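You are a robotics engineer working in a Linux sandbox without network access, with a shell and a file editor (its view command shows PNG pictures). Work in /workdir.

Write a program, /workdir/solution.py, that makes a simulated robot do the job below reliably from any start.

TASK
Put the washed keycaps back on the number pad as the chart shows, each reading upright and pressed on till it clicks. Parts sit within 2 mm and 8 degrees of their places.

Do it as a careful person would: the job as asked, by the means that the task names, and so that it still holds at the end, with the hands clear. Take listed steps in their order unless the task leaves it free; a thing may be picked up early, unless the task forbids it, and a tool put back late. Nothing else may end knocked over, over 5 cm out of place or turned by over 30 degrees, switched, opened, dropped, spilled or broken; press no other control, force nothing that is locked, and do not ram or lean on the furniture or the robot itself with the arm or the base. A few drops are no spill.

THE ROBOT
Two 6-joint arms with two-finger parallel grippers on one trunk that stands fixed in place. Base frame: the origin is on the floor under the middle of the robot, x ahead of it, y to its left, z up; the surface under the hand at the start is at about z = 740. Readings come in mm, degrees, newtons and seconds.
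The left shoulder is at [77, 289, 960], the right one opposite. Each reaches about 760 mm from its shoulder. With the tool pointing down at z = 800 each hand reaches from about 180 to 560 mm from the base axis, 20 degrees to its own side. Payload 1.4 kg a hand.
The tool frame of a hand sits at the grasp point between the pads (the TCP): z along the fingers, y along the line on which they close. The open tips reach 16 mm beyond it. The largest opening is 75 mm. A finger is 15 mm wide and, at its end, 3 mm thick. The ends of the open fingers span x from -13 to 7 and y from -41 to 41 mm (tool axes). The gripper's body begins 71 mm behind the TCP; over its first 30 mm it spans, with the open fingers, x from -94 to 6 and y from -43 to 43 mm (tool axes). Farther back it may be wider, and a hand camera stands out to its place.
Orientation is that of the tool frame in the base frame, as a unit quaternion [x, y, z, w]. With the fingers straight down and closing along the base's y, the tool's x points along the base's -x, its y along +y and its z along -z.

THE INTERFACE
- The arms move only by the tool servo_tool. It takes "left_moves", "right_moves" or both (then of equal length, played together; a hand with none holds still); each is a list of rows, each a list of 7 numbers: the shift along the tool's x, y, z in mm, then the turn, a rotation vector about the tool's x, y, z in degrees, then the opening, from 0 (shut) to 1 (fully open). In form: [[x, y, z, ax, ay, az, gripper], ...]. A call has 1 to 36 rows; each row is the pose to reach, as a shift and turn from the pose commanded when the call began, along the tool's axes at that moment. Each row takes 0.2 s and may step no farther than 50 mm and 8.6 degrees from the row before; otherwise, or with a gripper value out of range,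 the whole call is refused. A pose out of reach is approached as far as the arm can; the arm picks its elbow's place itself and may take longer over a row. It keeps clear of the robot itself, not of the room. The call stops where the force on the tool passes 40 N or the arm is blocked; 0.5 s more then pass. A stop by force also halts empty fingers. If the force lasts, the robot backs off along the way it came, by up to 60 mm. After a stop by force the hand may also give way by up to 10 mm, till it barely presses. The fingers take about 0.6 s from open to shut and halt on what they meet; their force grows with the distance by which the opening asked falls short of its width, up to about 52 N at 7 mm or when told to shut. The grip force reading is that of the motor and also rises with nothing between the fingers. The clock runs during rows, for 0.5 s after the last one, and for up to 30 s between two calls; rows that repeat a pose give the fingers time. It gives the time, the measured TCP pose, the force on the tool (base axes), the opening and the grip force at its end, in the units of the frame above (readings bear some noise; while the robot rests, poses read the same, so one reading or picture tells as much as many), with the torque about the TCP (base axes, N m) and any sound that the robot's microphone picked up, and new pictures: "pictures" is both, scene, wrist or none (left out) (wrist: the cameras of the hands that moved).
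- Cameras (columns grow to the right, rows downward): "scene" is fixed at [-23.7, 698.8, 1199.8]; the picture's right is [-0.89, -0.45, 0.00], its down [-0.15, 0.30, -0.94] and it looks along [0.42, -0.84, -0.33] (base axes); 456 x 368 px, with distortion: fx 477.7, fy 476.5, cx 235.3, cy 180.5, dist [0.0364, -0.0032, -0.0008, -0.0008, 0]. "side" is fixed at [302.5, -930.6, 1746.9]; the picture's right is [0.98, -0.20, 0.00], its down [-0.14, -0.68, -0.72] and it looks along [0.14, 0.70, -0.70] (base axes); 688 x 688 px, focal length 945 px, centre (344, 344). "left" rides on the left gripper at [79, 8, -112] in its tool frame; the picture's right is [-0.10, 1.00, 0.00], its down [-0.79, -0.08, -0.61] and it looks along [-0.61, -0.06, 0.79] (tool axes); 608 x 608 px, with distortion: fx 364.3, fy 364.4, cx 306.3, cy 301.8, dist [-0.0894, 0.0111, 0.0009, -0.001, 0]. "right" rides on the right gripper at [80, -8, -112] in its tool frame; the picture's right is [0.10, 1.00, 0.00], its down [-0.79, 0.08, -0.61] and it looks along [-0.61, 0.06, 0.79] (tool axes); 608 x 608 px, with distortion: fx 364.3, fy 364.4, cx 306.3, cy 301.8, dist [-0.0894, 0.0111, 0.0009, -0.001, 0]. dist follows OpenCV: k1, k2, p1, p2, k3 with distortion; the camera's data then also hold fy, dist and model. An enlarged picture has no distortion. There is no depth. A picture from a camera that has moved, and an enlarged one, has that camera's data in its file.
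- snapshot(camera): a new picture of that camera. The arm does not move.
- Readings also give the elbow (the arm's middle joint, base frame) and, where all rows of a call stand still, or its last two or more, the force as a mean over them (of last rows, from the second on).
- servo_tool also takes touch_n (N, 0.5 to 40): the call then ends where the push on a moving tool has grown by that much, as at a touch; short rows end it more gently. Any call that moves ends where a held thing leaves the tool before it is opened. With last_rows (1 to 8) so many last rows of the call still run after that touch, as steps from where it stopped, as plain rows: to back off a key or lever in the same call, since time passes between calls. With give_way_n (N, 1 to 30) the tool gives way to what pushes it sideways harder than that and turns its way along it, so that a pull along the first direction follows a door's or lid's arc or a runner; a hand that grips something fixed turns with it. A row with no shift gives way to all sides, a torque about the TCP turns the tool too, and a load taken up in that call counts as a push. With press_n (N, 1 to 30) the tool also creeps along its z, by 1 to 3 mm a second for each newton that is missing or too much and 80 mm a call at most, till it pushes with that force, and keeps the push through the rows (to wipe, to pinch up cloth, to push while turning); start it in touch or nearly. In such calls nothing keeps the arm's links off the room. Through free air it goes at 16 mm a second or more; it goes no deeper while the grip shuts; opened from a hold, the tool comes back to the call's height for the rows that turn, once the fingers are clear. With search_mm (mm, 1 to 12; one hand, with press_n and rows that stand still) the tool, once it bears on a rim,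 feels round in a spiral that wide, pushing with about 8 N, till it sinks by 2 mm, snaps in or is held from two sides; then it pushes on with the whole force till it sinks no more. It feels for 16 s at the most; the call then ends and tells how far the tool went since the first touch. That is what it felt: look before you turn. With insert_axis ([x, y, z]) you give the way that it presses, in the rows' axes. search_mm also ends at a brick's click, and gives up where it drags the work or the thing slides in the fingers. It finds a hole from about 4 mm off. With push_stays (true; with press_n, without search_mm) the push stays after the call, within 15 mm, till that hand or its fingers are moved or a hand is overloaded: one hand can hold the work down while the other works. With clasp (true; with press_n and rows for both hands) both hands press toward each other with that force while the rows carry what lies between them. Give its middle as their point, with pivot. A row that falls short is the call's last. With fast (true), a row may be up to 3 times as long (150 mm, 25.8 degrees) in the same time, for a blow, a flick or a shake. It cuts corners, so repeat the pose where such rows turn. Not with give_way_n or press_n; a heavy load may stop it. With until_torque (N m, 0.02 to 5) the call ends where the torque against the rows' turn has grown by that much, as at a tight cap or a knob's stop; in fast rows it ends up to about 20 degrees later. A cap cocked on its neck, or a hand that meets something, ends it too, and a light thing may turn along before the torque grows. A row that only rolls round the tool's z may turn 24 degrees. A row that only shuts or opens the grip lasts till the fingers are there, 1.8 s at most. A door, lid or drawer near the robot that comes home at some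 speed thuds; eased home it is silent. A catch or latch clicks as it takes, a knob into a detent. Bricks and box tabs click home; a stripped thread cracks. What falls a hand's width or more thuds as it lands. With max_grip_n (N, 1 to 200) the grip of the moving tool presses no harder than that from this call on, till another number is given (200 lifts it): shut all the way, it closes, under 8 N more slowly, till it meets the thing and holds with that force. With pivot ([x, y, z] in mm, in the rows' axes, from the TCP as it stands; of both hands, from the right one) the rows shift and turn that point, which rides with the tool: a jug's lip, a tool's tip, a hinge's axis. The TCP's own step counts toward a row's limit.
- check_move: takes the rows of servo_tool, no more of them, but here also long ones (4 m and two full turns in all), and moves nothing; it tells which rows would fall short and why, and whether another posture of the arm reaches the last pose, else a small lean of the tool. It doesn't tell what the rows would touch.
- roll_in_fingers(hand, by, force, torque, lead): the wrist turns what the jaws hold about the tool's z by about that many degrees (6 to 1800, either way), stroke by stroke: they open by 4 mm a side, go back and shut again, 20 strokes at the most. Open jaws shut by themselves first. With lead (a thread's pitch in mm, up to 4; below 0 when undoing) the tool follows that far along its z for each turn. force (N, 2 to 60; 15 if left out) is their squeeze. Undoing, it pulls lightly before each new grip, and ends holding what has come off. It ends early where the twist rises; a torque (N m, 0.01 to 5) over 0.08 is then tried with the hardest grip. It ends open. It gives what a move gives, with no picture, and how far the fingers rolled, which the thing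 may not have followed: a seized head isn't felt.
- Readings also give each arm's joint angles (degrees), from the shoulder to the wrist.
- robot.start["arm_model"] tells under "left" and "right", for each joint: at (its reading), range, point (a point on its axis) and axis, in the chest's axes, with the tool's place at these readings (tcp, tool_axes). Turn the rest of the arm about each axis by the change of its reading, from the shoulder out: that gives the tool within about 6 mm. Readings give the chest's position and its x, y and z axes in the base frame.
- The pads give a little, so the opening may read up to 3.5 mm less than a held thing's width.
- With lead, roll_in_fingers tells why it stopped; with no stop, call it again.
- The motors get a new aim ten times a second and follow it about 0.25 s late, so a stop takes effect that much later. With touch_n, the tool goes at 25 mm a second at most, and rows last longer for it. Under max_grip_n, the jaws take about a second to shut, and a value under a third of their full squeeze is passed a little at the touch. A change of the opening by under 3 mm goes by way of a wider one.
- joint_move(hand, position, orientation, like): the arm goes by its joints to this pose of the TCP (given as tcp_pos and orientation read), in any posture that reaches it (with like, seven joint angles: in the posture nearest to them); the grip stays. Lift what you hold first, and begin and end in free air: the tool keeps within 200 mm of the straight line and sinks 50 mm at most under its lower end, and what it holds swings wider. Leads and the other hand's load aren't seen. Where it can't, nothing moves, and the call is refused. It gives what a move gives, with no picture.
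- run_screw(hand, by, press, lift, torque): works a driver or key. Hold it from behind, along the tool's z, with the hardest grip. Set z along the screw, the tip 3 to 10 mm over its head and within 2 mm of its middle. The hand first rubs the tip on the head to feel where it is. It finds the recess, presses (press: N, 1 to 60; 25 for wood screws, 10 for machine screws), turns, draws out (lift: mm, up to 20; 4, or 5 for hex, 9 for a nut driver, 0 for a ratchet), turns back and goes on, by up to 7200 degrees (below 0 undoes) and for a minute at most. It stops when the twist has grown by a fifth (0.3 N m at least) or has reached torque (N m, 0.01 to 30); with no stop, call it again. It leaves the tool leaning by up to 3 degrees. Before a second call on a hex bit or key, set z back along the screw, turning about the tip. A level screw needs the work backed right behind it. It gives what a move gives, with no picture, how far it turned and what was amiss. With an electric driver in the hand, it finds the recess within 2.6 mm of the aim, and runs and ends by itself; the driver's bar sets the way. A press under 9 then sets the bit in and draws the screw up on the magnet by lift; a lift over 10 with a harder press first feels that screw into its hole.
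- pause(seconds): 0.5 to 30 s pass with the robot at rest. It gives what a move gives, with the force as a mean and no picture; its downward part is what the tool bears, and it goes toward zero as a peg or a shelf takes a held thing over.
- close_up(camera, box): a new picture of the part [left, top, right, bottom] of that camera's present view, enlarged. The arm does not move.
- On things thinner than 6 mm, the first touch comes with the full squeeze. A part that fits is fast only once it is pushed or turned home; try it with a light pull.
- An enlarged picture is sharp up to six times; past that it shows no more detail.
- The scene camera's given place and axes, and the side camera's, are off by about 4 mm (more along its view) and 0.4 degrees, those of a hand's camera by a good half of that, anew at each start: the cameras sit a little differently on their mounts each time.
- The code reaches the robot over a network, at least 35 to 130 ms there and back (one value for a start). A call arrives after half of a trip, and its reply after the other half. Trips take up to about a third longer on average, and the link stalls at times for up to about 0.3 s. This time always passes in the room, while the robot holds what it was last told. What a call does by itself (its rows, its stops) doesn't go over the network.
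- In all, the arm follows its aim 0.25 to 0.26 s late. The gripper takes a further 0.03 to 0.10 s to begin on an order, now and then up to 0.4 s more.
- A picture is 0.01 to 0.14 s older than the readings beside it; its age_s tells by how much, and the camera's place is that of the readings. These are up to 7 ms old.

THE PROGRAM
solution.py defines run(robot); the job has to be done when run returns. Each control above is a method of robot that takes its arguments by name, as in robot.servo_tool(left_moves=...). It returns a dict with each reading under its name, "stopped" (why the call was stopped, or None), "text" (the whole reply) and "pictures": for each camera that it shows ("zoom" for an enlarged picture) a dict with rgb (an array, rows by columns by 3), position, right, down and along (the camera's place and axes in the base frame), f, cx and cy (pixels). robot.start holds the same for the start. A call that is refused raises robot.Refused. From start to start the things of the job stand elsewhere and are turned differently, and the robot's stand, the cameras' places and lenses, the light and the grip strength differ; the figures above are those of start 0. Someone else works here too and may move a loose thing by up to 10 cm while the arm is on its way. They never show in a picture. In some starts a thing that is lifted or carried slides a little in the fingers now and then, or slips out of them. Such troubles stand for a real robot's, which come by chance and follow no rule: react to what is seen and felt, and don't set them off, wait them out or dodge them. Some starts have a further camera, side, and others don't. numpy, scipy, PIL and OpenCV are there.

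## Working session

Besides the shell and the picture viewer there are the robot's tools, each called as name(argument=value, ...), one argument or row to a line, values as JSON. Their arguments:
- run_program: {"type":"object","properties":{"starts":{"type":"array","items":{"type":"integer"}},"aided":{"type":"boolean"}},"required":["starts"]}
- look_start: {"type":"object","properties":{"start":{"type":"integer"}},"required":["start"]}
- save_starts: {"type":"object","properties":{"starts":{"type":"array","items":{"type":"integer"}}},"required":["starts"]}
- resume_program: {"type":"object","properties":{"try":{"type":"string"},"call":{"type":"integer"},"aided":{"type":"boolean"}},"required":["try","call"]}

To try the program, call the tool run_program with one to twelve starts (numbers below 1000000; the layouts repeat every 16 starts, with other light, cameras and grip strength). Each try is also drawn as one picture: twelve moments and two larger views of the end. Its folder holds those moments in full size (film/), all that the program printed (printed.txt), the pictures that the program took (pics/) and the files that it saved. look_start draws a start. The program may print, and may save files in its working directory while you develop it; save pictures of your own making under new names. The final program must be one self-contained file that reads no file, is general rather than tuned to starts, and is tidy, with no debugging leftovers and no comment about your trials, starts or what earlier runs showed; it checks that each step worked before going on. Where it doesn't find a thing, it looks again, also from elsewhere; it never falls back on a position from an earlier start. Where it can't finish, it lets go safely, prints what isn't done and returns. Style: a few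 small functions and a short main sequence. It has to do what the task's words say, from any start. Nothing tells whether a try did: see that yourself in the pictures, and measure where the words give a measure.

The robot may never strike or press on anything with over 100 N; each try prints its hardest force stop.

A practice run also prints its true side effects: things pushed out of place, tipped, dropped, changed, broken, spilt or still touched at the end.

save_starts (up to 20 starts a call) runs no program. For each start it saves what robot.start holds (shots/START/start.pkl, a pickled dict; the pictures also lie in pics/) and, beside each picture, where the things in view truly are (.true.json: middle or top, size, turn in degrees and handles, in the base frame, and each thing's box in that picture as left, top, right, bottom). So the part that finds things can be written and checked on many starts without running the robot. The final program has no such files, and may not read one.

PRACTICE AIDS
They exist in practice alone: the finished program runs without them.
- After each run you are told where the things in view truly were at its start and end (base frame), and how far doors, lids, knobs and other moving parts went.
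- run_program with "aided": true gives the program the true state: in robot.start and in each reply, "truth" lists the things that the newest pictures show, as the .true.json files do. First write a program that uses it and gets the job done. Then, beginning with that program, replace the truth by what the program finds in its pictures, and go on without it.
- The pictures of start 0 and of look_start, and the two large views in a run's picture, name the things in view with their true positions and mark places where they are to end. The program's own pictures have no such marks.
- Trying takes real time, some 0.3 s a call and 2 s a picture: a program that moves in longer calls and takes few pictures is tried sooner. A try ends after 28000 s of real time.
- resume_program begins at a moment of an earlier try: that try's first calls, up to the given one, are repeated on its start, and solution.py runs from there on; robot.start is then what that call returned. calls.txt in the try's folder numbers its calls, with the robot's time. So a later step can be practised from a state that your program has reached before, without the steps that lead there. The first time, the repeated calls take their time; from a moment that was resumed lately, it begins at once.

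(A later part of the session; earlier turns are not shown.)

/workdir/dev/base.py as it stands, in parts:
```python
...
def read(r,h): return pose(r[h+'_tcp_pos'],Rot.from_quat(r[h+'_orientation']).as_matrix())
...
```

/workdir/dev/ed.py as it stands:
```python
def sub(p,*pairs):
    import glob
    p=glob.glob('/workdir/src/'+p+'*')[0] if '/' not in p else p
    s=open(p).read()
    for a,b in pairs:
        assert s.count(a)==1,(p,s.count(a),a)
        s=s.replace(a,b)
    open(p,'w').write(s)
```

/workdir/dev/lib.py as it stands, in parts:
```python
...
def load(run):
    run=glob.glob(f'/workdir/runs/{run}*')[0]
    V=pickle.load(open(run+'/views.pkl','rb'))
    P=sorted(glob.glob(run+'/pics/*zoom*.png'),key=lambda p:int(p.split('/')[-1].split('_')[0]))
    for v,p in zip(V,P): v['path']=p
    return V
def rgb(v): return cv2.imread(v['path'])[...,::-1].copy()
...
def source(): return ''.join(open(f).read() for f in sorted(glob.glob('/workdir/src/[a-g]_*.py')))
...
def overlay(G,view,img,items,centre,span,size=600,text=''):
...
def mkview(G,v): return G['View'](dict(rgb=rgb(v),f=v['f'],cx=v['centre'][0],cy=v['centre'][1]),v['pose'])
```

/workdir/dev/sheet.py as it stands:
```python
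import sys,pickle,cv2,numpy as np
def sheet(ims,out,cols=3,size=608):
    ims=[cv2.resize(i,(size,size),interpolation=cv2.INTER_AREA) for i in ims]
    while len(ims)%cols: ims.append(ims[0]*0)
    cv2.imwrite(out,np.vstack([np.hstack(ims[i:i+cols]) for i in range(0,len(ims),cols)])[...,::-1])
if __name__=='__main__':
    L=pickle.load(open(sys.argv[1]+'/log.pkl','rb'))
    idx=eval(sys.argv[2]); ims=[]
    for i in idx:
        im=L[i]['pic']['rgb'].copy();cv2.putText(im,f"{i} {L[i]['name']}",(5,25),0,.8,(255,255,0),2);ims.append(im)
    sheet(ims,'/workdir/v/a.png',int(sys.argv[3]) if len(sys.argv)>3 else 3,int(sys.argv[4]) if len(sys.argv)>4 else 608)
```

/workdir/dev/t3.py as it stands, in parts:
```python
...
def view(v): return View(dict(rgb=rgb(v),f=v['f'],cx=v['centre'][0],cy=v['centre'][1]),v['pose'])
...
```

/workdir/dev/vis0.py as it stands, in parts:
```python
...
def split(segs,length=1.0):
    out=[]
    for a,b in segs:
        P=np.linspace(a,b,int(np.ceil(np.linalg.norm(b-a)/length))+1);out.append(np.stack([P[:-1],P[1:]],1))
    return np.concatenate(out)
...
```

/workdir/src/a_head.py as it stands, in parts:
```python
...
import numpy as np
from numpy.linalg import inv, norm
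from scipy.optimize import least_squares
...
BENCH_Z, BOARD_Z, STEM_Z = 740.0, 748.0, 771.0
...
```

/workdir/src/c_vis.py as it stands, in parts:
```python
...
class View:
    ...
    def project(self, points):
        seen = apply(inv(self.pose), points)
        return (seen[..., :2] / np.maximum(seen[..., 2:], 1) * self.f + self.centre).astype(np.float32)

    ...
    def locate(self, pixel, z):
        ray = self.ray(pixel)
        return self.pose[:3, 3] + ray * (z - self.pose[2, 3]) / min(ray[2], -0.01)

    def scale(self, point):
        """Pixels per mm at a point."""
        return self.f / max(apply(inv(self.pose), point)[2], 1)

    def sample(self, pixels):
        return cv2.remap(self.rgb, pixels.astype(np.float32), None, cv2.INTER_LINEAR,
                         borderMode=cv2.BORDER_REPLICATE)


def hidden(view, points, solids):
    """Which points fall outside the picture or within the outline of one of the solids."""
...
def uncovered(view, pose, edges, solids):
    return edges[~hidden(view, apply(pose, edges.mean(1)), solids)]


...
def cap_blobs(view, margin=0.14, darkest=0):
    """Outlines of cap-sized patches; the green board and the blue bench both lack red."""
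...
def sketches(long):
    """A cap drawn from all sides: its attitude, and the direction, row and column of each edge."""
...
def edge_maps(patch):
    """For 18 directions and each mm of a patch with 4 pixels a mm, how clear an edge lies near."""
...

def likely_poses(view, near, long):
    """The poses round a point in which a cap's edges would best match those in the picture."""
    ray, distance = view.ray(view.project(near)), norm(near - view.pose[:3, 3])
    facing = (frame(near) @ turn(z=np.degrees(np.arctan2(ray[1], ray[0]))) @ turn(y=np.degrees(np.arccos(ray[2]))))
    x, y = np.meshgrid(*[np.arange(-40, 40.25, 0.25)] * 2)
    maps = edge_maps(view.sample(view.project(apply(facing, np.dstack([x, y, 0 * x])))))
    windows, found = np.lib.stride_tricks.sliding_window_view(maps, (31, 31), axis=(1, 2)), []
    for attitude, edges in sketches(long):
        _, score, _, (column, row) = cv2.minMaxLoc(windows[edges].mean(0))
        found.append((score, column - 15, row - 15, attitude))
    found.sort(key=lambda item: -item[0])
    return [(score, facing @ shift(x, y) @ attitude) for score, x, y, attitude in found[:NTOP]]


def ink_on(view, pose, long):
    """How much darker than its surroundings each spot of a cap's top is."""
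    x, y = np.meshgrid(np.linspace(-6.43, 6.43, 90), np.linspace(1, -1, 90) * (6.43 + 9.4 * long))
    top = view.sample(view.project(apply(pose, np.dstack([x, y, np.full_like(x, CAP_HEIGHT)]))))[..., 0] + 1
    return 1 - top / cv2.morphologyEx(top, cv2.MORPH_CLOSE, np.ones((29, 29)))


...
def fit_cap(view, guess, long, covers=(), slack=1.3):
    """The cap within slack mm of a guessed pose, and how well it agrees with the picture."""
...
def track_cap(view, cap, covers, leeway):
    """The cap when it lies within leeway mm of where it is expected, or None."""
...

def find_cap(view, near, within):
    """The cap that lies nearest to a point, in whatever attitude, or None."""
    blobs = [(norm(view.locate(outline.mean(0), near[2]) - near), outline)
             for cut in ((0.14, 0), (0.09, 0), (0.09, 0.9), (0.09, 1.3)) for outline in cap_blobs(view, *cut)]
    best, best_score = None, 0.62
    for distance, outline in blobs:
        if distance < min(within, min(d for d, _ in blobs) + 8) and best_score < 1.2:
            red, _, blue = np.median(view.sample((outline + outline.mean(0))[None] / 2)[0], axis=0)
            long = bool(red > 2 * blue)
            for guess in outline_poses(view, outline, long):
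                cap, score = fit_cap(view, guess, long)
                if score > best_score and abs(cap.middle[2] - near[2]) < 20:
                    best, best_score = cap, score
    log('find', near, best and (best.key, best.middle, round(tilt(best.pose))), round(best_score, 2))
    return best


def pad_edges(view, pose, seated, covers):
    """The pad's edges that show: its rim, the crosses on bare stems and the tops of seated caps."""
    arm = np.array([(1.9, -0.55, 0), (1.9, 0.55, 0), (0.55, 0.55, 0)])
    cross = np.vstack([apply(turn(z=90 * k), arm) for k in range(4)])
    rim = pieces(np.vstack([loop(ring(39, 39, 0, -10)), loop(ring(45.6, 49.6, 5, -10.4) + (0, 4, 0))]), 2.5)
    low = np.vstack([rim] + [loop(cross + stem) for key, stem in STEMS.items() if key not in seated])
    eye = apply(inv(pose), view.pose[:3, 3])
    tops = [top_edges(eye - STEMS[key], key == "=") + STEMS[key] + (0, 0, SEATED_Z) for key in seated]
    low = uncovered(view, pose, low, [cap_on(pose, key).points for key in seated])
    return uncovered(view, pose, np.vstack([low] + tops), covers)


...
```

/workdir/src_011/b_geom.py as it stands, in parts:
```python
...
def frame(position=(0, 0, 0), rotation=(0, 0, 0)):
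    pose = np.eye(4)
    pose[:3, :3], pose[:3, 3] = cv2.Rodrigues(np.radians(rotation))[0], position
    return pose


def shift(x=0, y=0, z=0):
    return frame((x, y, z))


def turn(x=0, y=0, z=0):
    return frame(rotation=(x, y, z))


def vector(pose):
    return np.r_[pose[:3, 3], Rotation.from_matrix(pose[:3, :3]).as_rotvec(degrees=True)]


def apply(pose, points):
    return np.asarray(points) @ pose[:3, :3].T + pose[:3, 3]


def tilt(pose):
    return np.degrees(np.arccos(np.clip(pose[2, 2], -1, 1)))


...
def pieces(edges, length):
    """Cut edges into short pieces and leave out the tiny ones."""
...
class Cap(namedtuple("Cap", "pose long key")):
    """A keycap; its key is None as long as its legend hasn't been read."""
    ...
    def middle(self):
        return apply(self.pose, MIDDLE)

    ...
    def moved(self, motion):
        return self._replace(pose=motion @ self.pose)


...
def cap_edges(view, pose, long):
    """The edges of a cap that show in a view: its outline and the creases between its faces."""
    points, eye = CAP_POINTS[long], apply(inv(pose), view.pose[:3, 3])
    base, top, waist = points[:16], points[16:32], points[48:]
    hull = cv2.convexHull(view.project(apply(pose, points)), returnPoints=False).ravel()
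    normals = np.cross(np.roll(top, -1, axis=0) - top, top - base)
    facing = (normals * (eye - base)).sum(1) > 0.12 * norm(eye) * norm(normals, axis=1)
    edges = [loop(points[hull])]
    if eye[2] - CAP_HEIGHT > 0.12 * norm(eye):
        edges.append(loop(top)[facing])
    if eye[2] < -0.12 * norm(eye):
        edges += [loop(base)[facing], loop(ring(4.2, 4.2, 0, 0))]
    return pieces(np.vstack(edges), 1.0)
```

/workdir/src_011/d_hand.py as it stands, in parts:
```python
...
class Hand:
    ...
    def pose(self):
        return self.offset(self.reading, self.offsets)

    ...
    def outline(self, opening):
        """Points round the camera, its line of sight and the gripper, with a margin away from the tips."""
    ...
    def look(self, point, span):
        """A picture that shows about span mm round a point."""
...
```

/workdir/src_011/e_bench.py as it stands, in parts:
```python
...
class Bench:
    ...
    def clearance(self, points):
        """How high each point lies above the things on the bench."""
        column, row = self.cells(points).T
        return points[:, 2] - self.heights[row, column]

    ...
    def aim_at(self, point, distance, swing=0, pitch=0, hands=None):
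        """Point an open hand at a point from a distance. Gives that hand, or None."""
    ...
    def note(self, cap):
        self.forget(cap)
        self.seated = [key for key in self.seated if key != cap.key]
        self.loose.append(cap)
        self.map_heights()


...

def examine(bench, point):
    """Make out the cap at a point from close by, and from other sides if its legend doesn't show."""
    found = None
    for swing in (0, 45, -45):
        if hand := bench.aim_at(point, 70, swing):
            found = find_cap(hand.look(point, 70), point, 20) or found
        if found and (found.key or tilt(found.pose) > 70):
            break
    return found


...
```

View /workdir/v/a.png

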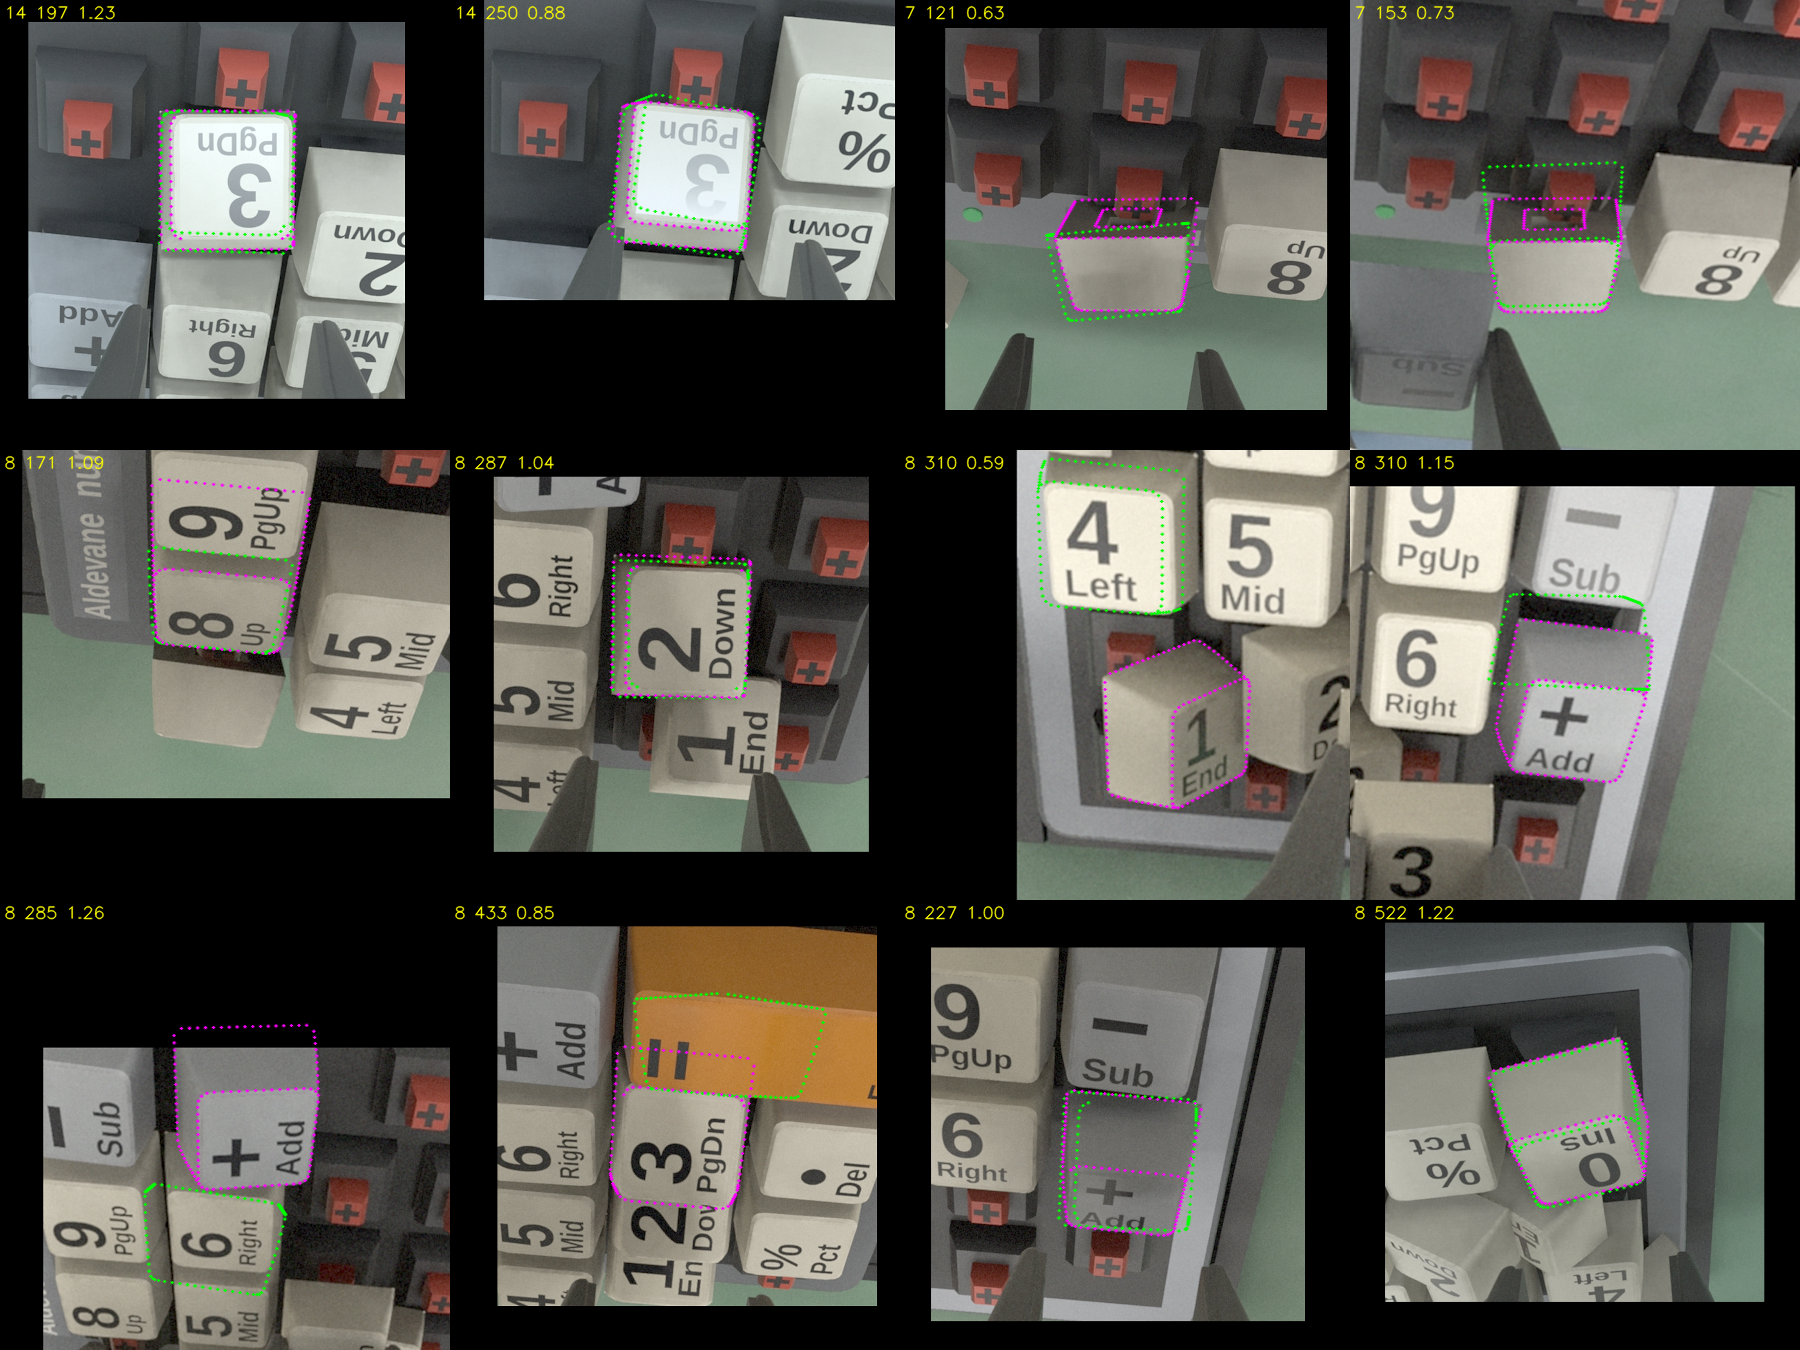

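```bash
cd /workdir/dev; python - <<'E'
from ed import sub
s=open('../src/c_vis.py').read()
a=s.index('def likely_poses'); b=s.index('def ink_on')
s=s[:a]+'''def likely_caps(view, near, known):
    """The caps within 15 mm of a point whose edges would best match those in the picture."""
    ray = view.ray(view.project(near))
    facing = frame(near) @ turn(z=np.degrees(np.arctan2(ray[1], ray[0]))) @ turn(y=np.degrees(np.arccos(ray[2])))
    x, y = np.meshgrid(*[np.arange(-40, 40.25, 0.25)] * 2)
    pixels = view.project(apply(facing, np.dstack([x, y, 0 * x])))
    middles, free = pixels[100:221:4, 100:221:4], np.ones((31, 31))
    for cap in known:
        free *= norm(middles - view.project(cap.middle), axis=2) > 7 * view.scale(near)
    windows = sliding_window_view(edge_maps(view.sample(pixels)), free.shape, axis=(1, 2))
    red, green, blue = cv2.split(view.sample(middles))
    orange, found = (red > 2 * blue) & (green - blue > 0.25 * (red - blue)), []
    for long in set(orange.ravel().tolist()):
        for attitude, edges in sketches(long):
            _, score, _, (column, row) = cv2.minMaxLoc(windows[edges].mean(0) * free * (orange == long))
            found.append((score, Cap(facing @ shift(column - 15, row - 15) @ attitude, long, None)))
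    return [cap for _, cap in sorted(found, key=lambda item: -item[0])[:80]]


'''+s[b:]
a=s.index('def find_cap'); b=s.index('def pad_edges')
s=s[:a]+'''def find_cap(view, near, known=()):
    """A cap near a point, in whatever attitude, that is none of the known ones, or None."""
    def merit(fit):
        cap, score = fit
        return score * (norm(cap.middle - near) < 28 and all(norm(cap.middle - c.middle) > 9 for c in known))

    caps = likely_caps(view, near, known)
    for count in (12, 4, 1):
        fits = sorted((fit_cap(view, cap.pose, cap.long) for cap in caps), key=merit, reverse=True)
        caps = [cap for cap, _ in fits[:count]]
    log('find', near, (caps[0].key, caps[0].middle, round(tilt(caps[0].pose))), round(merit(fits[0]), 2))
    return caps[0] if merit(fits[0]) > 0.55 else None


'''+s[b:]
open('../src/c_vis.py','w').write(s)
sub('a_',('from numpy.linalg','from numpy.lib.stride_tricks import sliding_window_view\nfrom numpy.linalg'))
E
cat > t10.py <<'E'
from lib import *
import time,re
exec(source()); G=globals()
L=[]
def log(*a): L.append(a)
for run in sys.argv[1:]:
    V=load(run); n=0; t=time.time()
    for line in open(glob.glob(f'../runs/{run}*/log.txt')[0]):
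        m=re.match(r"\[(\d+)/\d+\] find \[.*?\] (.*) ([\d.]+)$",line)
        if not m: continue
        i=int(m[1]); old=eval(m[2],dict(array=np.array)); v=V[i]; n+=1
        c=find_cap(mkview(G,v),v['point']); new=L[-1][2]
        if not old or not c or old[0]!=new[0] or norm(old[1]-new[1])>1.5 or abs(old[2]-new[2])>3: print(run,i,old,m[3],'|',new,L[-1][3])
    print(run,n,(time.time()-t)/n)
E
(python t10.py 011_start5 011_start7 > /tmp/a.txt & python t10.py 011_start14 011_start8 > /tmp/b.txt; wait); cat /tmp/a.txt /tmp/b.txt | sed 's/array//g'
```

```text
011_start5 32 ('1', ([253.09, -91.93, 737.83]), 8) 1.0 | ('1', ([253.95, -93.5 , 753.7 ]), 0) 1.28
011_start5 19 1.4072464390804893
011_start7 22 (None, ([ 668.85, -189.23,  745.41]), 37) 0.72 | (None, ([ 643.85, -187.41,  766.58]), 138) 0.82
011_start7 27 None 0.62 | ('3', ([ 425.16, -173.89,  753.68]), 0) 1.23
011_start7 30 (None, ([ 663.29, -184.37,  747.13]), 180) 0.79 | (None, ([ 652.62, -187.08,  762.09]), 44) 0.79
011_start7 35 None 0.62 | (None, ([316.2 , -61.12, 766.23]), 114) 0.8
011_start7 36 None 0.62 | ('1', ([ 335.53, -182.82,  747.14]), 3) 1.17
011_start7 41 None 0.62 | ('4', ([ 294.29, -303.38,  753.82]), 0) 1.27
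011_start7 93 (None, ([ 643.07, -185.49,  772.6 ]), 43) 0.75 | (None, ([ 663.28, -185.3 ,  747.  ]), 180) 0.73
011_start7 134 None 0.62 | (None, ([ 271.94, -366.94,  759.25]), 100) 0.41
011_start7 135 None 0.62 | (None, ([ 269.82, -367.63,  757.92]), 107) 0.42
011_start7 136 None 0.62 | (None, ([ 271.93, -342.33,  752.92]), 104) 0.42
011_start7 137 None 0.62 | (None, ([ 269.39, -344.26,  765.81]), 100) 0.43
011_start7 141 None 0.62 | (None, ([264.02, 262.39, 744.77]), 96) 0.42
011_start7 142 None 0.62 | (None, ([255.67, 277.51, 764.07]), 105) 0.4
011_start7 143 None 0.62 | (None, ([258.95, 279.02, 749.22]), 103) 0.42
011_start7 144 None 0.62 | (None, ([260.76, 274.3 , 751.03]), 98) 0.41
011_start7 345 None 0.62 | (None, ([ 269.31, -198.41,  761.32]), 100) 0.58
011_start7 346 None 0.62 | (None, ([ 271.03, -211.  ,  746.21]), 105) 0.42
011_start7 347 None 0.62 | (None, ([ 271.52, -216.47,  745.05]), 95) 0.43
011_start7 348 None 0.62 | (None, ([ 268.45, -195.33,  753.33]), 106) 0.42
011_start7 73 1.2675434106016812
011_start14 26 1.5566713901666493
011_start8 28 None 0.62 | ('0', ([418.18, -63.34, 754.58]), 0) 1.24
011_start8 61 None 0.62 | (None, ([231.83, -34.75, 748.58]), 81) 0.42
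011_start8 62 None 0.62 | (None, ([350.22,  92.97, 750.15]), 99) 0.43
011_start8 63 None 0.62 | (None, ([209.21, -38.31, 754.29]), 85) 0.52
011_start8 64 None 0.62 | (None, ([215.39, -24.68, 770.18]), 116) 0.47
011_start8 65 None 0.62 | (None, ([214.71, -33.93, 742.21]), 94) 0.47
011_start8 66 None 0.62 | (None, ([336.3 ,  85.84, 757.57]), 111) 0.42
011_start8 67 None 0.62 | (None, ([341.41,  88.26, 753.56]), 104) 0.41
011_start8 68 None 0.62 | (None, ([355.34, 100.06, 753.97]), 107) 0.56
011_start8 214 None 0.62 | (None, ([501.26, 237.73, 748.8 ]), 104) 0.43
011_start8 216 None 0.62 | (None, ([505.82, 236.25, 739.44]), 121) 0.41
011_start8 217 None 0.62 | (None, ([501.65, 222.6 , 746.12]), 82) 0.41
011_start8 218 None 0.62 | (None, ([514.92, 235.83, 741.92]), 56) 0.42
011_start8 374 None 0.62 | (None, ([262.27,  11.03, 754.73]), 99) 0.43
011_start8 375 None 0.62 | (None, ([276.17,  26.11, 747.61]), 105) 0.42
011_start8 376 None 0.62 | (None, ([258.86,   5.12, 742.06]), 104) 0.43
011_start8 377 None 0.62 | (None, ([269.45,  14.52, 741.69]), 99) 0.42
011_start8 480 None 0.62 | (None, ([358.26,  18.43, 755.26]), 99) 0.82
011_start8 63 1.2580812317984444
```

```bash
cd /workdir/dev; cat > t11.py <<'E'
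from lib import *
exec(source()); G=globals()
ims=[]
for a in sys.argv[1:]:
    r,i=a.split('/'); v=load('011_start'+r)[int(i)]; view=mkview(G,v); c=find_cap(view,v['point'])
    ims.append(overlay(G,view,rgb(v),[(apply(c.pose,cap_edges(view,c.pose,c.long)),(255,0,255))] if c else [],v['point'],60,400,a))
sheet(ims,'../v/a.png',4,400)
E
python t11.py 7/22 7/30 7/93 7/35 7/36 7/345 8/61 8/214 >/dev/null
```

```text
(no output)
```

View /workdir/v/a.png

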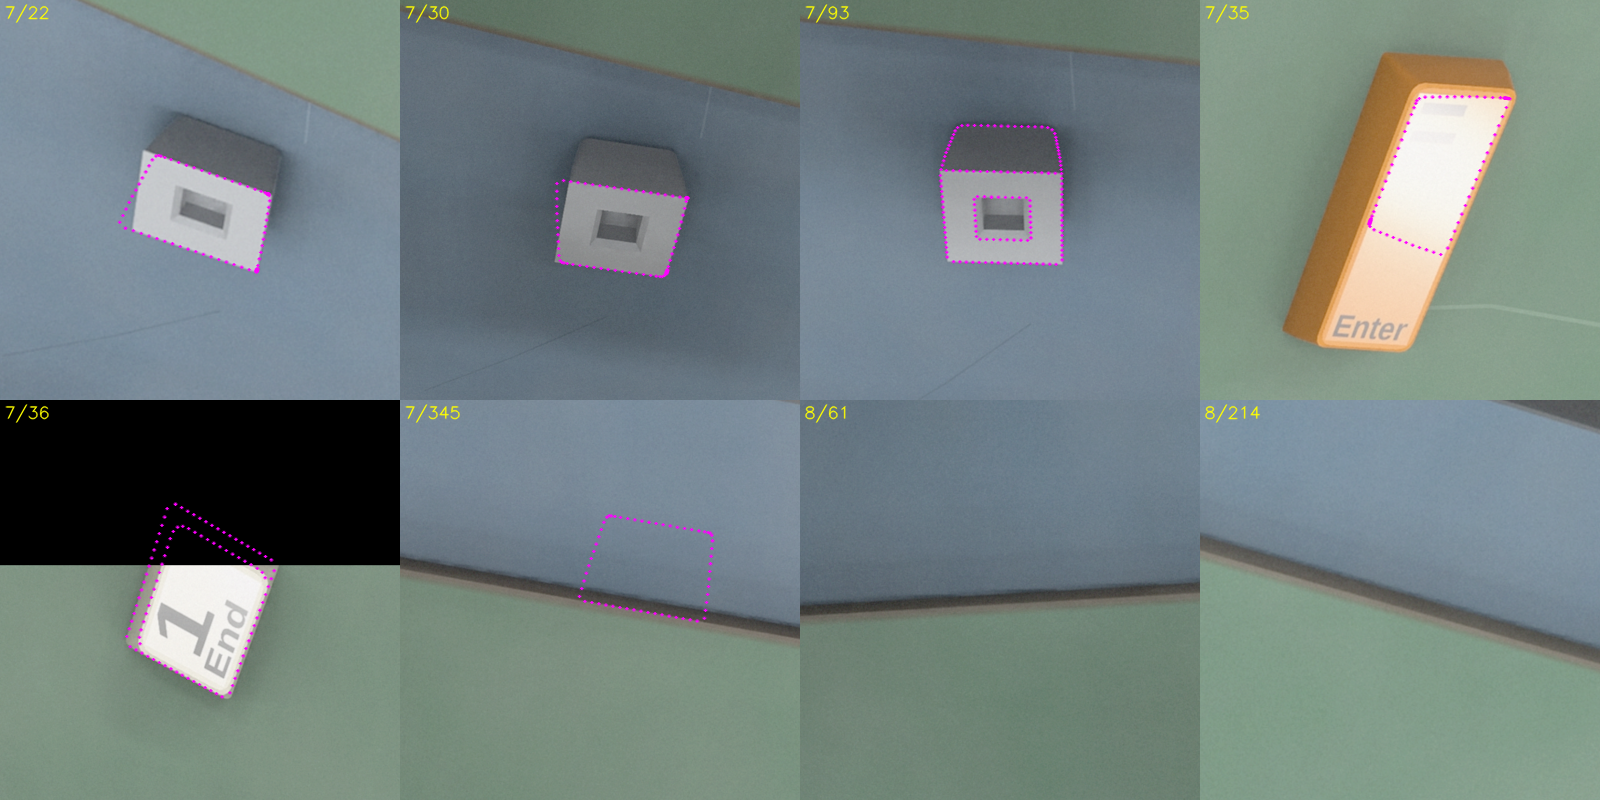

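```bash
cd /workdir/dev; python - <<'E'
from ed import sub
s=open('../src/c_vis.py').read()
a=s.index('def find_cap'); b=s.index('def pad_edges')
s=s[:a]+'''def has_slid(ink, view, cap):
    """Whether a cap's legend has left the place where it showed before."""
    match = cv2.matchTemplate(np.pad(ink_on(view, cap.pose, cap.long), 12, "mean"), ink, cv2.TM_CCOEFF_NORMED)
    _, likeness, _, place = cv2.minMaxLoc(match)
    return likeness < 0.5 or norm(np.subtract(place, 12)) > 2.5


'''+s[b:]
open('../src/c_vis.py','w').write(s)
sub('c_',('''    red, green, blue = cv2.split(view.sample(middles))
    orange, found = (red > 2 * blue) & (green - blue > 0.25 * (red - blue)), []
    for long in set(orange.ravel().tolist()):
        for attitude, edges in sketches(long):
            _, score, _, (column, row) = cv2.minMaxLoc(windows[edges].mean(0) * free * (orange == long))
            found.append((score, Cap(facing @ shift(column - 15, row - 15) @ attitude, long, None)))
    return [cap for _, cap in sorted(found, key=lambda item: -item[0])[:80]]
''','''    red, green, blue = cv2.split(view.sample(middles))
    orange = (red > 2 * blue + 10) & (green - blue > 0.25 * (red - blue))
    for long in {False, bool(orange.sum() > 30) and not any(cap.long for cap in known)}:
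        found = [(cv2.minMaxLoc(windows[edges].sum(0) * free / (len(edges[0]) + 10)), attitude)
                 for attitude, edges in sketches(long)]
        for (*_, (column, row)), attitude in sorted(found, key=lambda item: -item[0][1])[:80]:
            yield Cap(facing @ shift(column - 15, row - 15) @ attitude, long, None)
'''))
s=open('../src/e_bench.py').read()
a=s.index('def examine')
s=s[:a]+'''def find_cap(bench, view, near):
    """A cap near a point, in whatever attitude, that isn't known yet, or None."""
    def refit(guess):
        cap, score = fit_cap(view, guess.pose, guess.long)
        shown = len(uncovered(view, cap.pose, cap_edges(view, cap.pose, cap.long), ()))
        afloat = max(0, abs(bench.clearance(cap.middle[None])[0] - 7) - 5)
        new = norm(cap.middle - near) < 35 and all(norm(cap.middle - other.middle) > 9 for other in known)
        return cap, new * score * (shown / 85) ** 0.4 - 0.03 * afloat

    known = bench.caps
    caps = likely_caps(view, near, known)
    for count in (12, 4, 1):
        caps, merits = zip(*sorted(map(refit, caps), key=lambda fit: -fit[1])[:count])
    log('find', near, (caps[0].key, caps[0].middle, round(tilt(caps[0].pose))), round(merits[0], 2))
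    return caps[0] if merits[0] > 0.55 else None


def examine(bench, hand, point):
    """The cap at a point, once its legend has been read or it looks alike from two sides; or None."""
    seen = [find_cap(bench, hand.look(point, 70), point)]
    if seen[0] is None or seen[0].key and abs(bench.clearance(seen[0].points).min()) < 2.5:
        return seen[0]
    for swing, pitch in ((0, 0), (50, 0), (-50, 0), (0, 25)):
        hand = bench.aim_at(point, 70, swing, pitch)
        if cap := hand and find_cap(bench, hand.look(point, 70), point):
            if cap.key or any(norm(cap.middle - other.middle) < 7 and tilt(inv(other.pose) @ cap.pose) < 10
                              for other in seen):
                return cap
            seen.append(cap)
    return None


def search_board(bench, near, lost, radius):
    """Look over the board and the bench round a point till no more caps are missing than were lost."""
    unseen = apply(bench.pad, list(product(range(-420, 421, 30), range(-200, 221, 30), [-20])))
    unseen = np.array(sorted(unseen, key=lambda point: norm(point - near)))
    while bench.missing > lost and len(unseen) and norm((unseen[0] - near)[:2]) < radius:
        point, unseen = unseen[0], unseen[1:]
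        if not (hand := bench.aim_at(point, 170, bench.chance.uniform(-15, 15))):
            continue
        view, fingers = hand.look(point, 500), hand.fingers()
        covered = [hidden(view, unseen + (x, y, 0), fingers) for x, y in product((-25, 25), repeat=2)]
        unseen = unseen[np.any(covered, axis=0) | (norm(unseen - point, axis=1) > 220)]
        spots = [view.locate(outline.mean(0), BOARD_Z + 5) for outline in cap_blobs(view)]
        log('SEARCH', point, len(spots), len(unseen))
        for spot in spots:
            if (bench.missing > lost and norm(spot - point) < 250 and not hidden(view, spot[None], fingers)[0]
                    and all(norm(spot - cap.middle) > 14 for cap in bench.caps)):
                bench.note(examine(bench, hand, spot))
'''
open('../src/e_bench.py','w').write(s)
E
cat > t12.py <<'E'
from lib import *
src=source()
for name,a,b in (('old','',''),('2.5',"return pieces(np.vstack(edges), 1.0)","return np.vstack([pieces(e, 2.5 if k else 1.0) for k,e in enumerate(edges)])")):
  exec(src.replace(a,b) if a else src); G=globals()
  def log(*a): pass
  D=[];D2=[]
  for run in ('011_start5','011_start7','011_start14','011_start8'):
    V=load(run)
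    for i,v in enumerate(V[:-1]):
        if 'cap' in v and 'track' not in v and 'track' in V[i+1] and v['cap'][2]:
            g=Cap(*v['cap'][0]); view=mkview(G,v); c=track_cap(view,g,v['fingers'],4)
            ray=view.ray(view.project(c.middle)); D.append([(c.middle-g.middle)@ray,*(vector(c.pose@inv(g.pose))[3:]@v['hand'][:3,:3])])
            w=V[i+1]; view2=mkview(G,w); c2=c.moved(w['hand']@inv(v['hand']))
            if not has_slid(ink_on(view,c.pose,c.long),view2,c2):
                d=track_cap(view2,c2,w['fingers'],4)
                if d: D2.append((d.middle-c2.middle)@view2.ray(view2.project(c2.middle)))
  D=np.array(D); print(name,len(D),D.mean(0),D.std(0),abs(D).max(0),np.sort(D[:,0])[[0,1,2,-3,-2,-1]],len(D2),np.sort(np.abs(D2))[-12:])
E
python t12.py
```

```text
old 67 [-0.13  0.    0.2   0.02] [0.46 0.86 0.71 0.41] [1.23 5.34 4.08 1.13] [-1.21 -1.04 -1.02  0.55  1.15  1.23] 62 [2.64 2.75 2.78 3.05 3.13 3.14 3.64 3.64 3.82 4.02 4.67 5.15]
2.5 67 [-0.15  0.    0.22  0.01] [0.45 0.87 0.68 0.41] [1.23 5.34 3.95 1.25] [-1.22 -1.06 -1.05  0.53  1.16  1.23] 62 [1.08 1.16 1.32 1.61 1.64 1.74 1.89 2.36 2.53 2.75 3.14 3.14]
```

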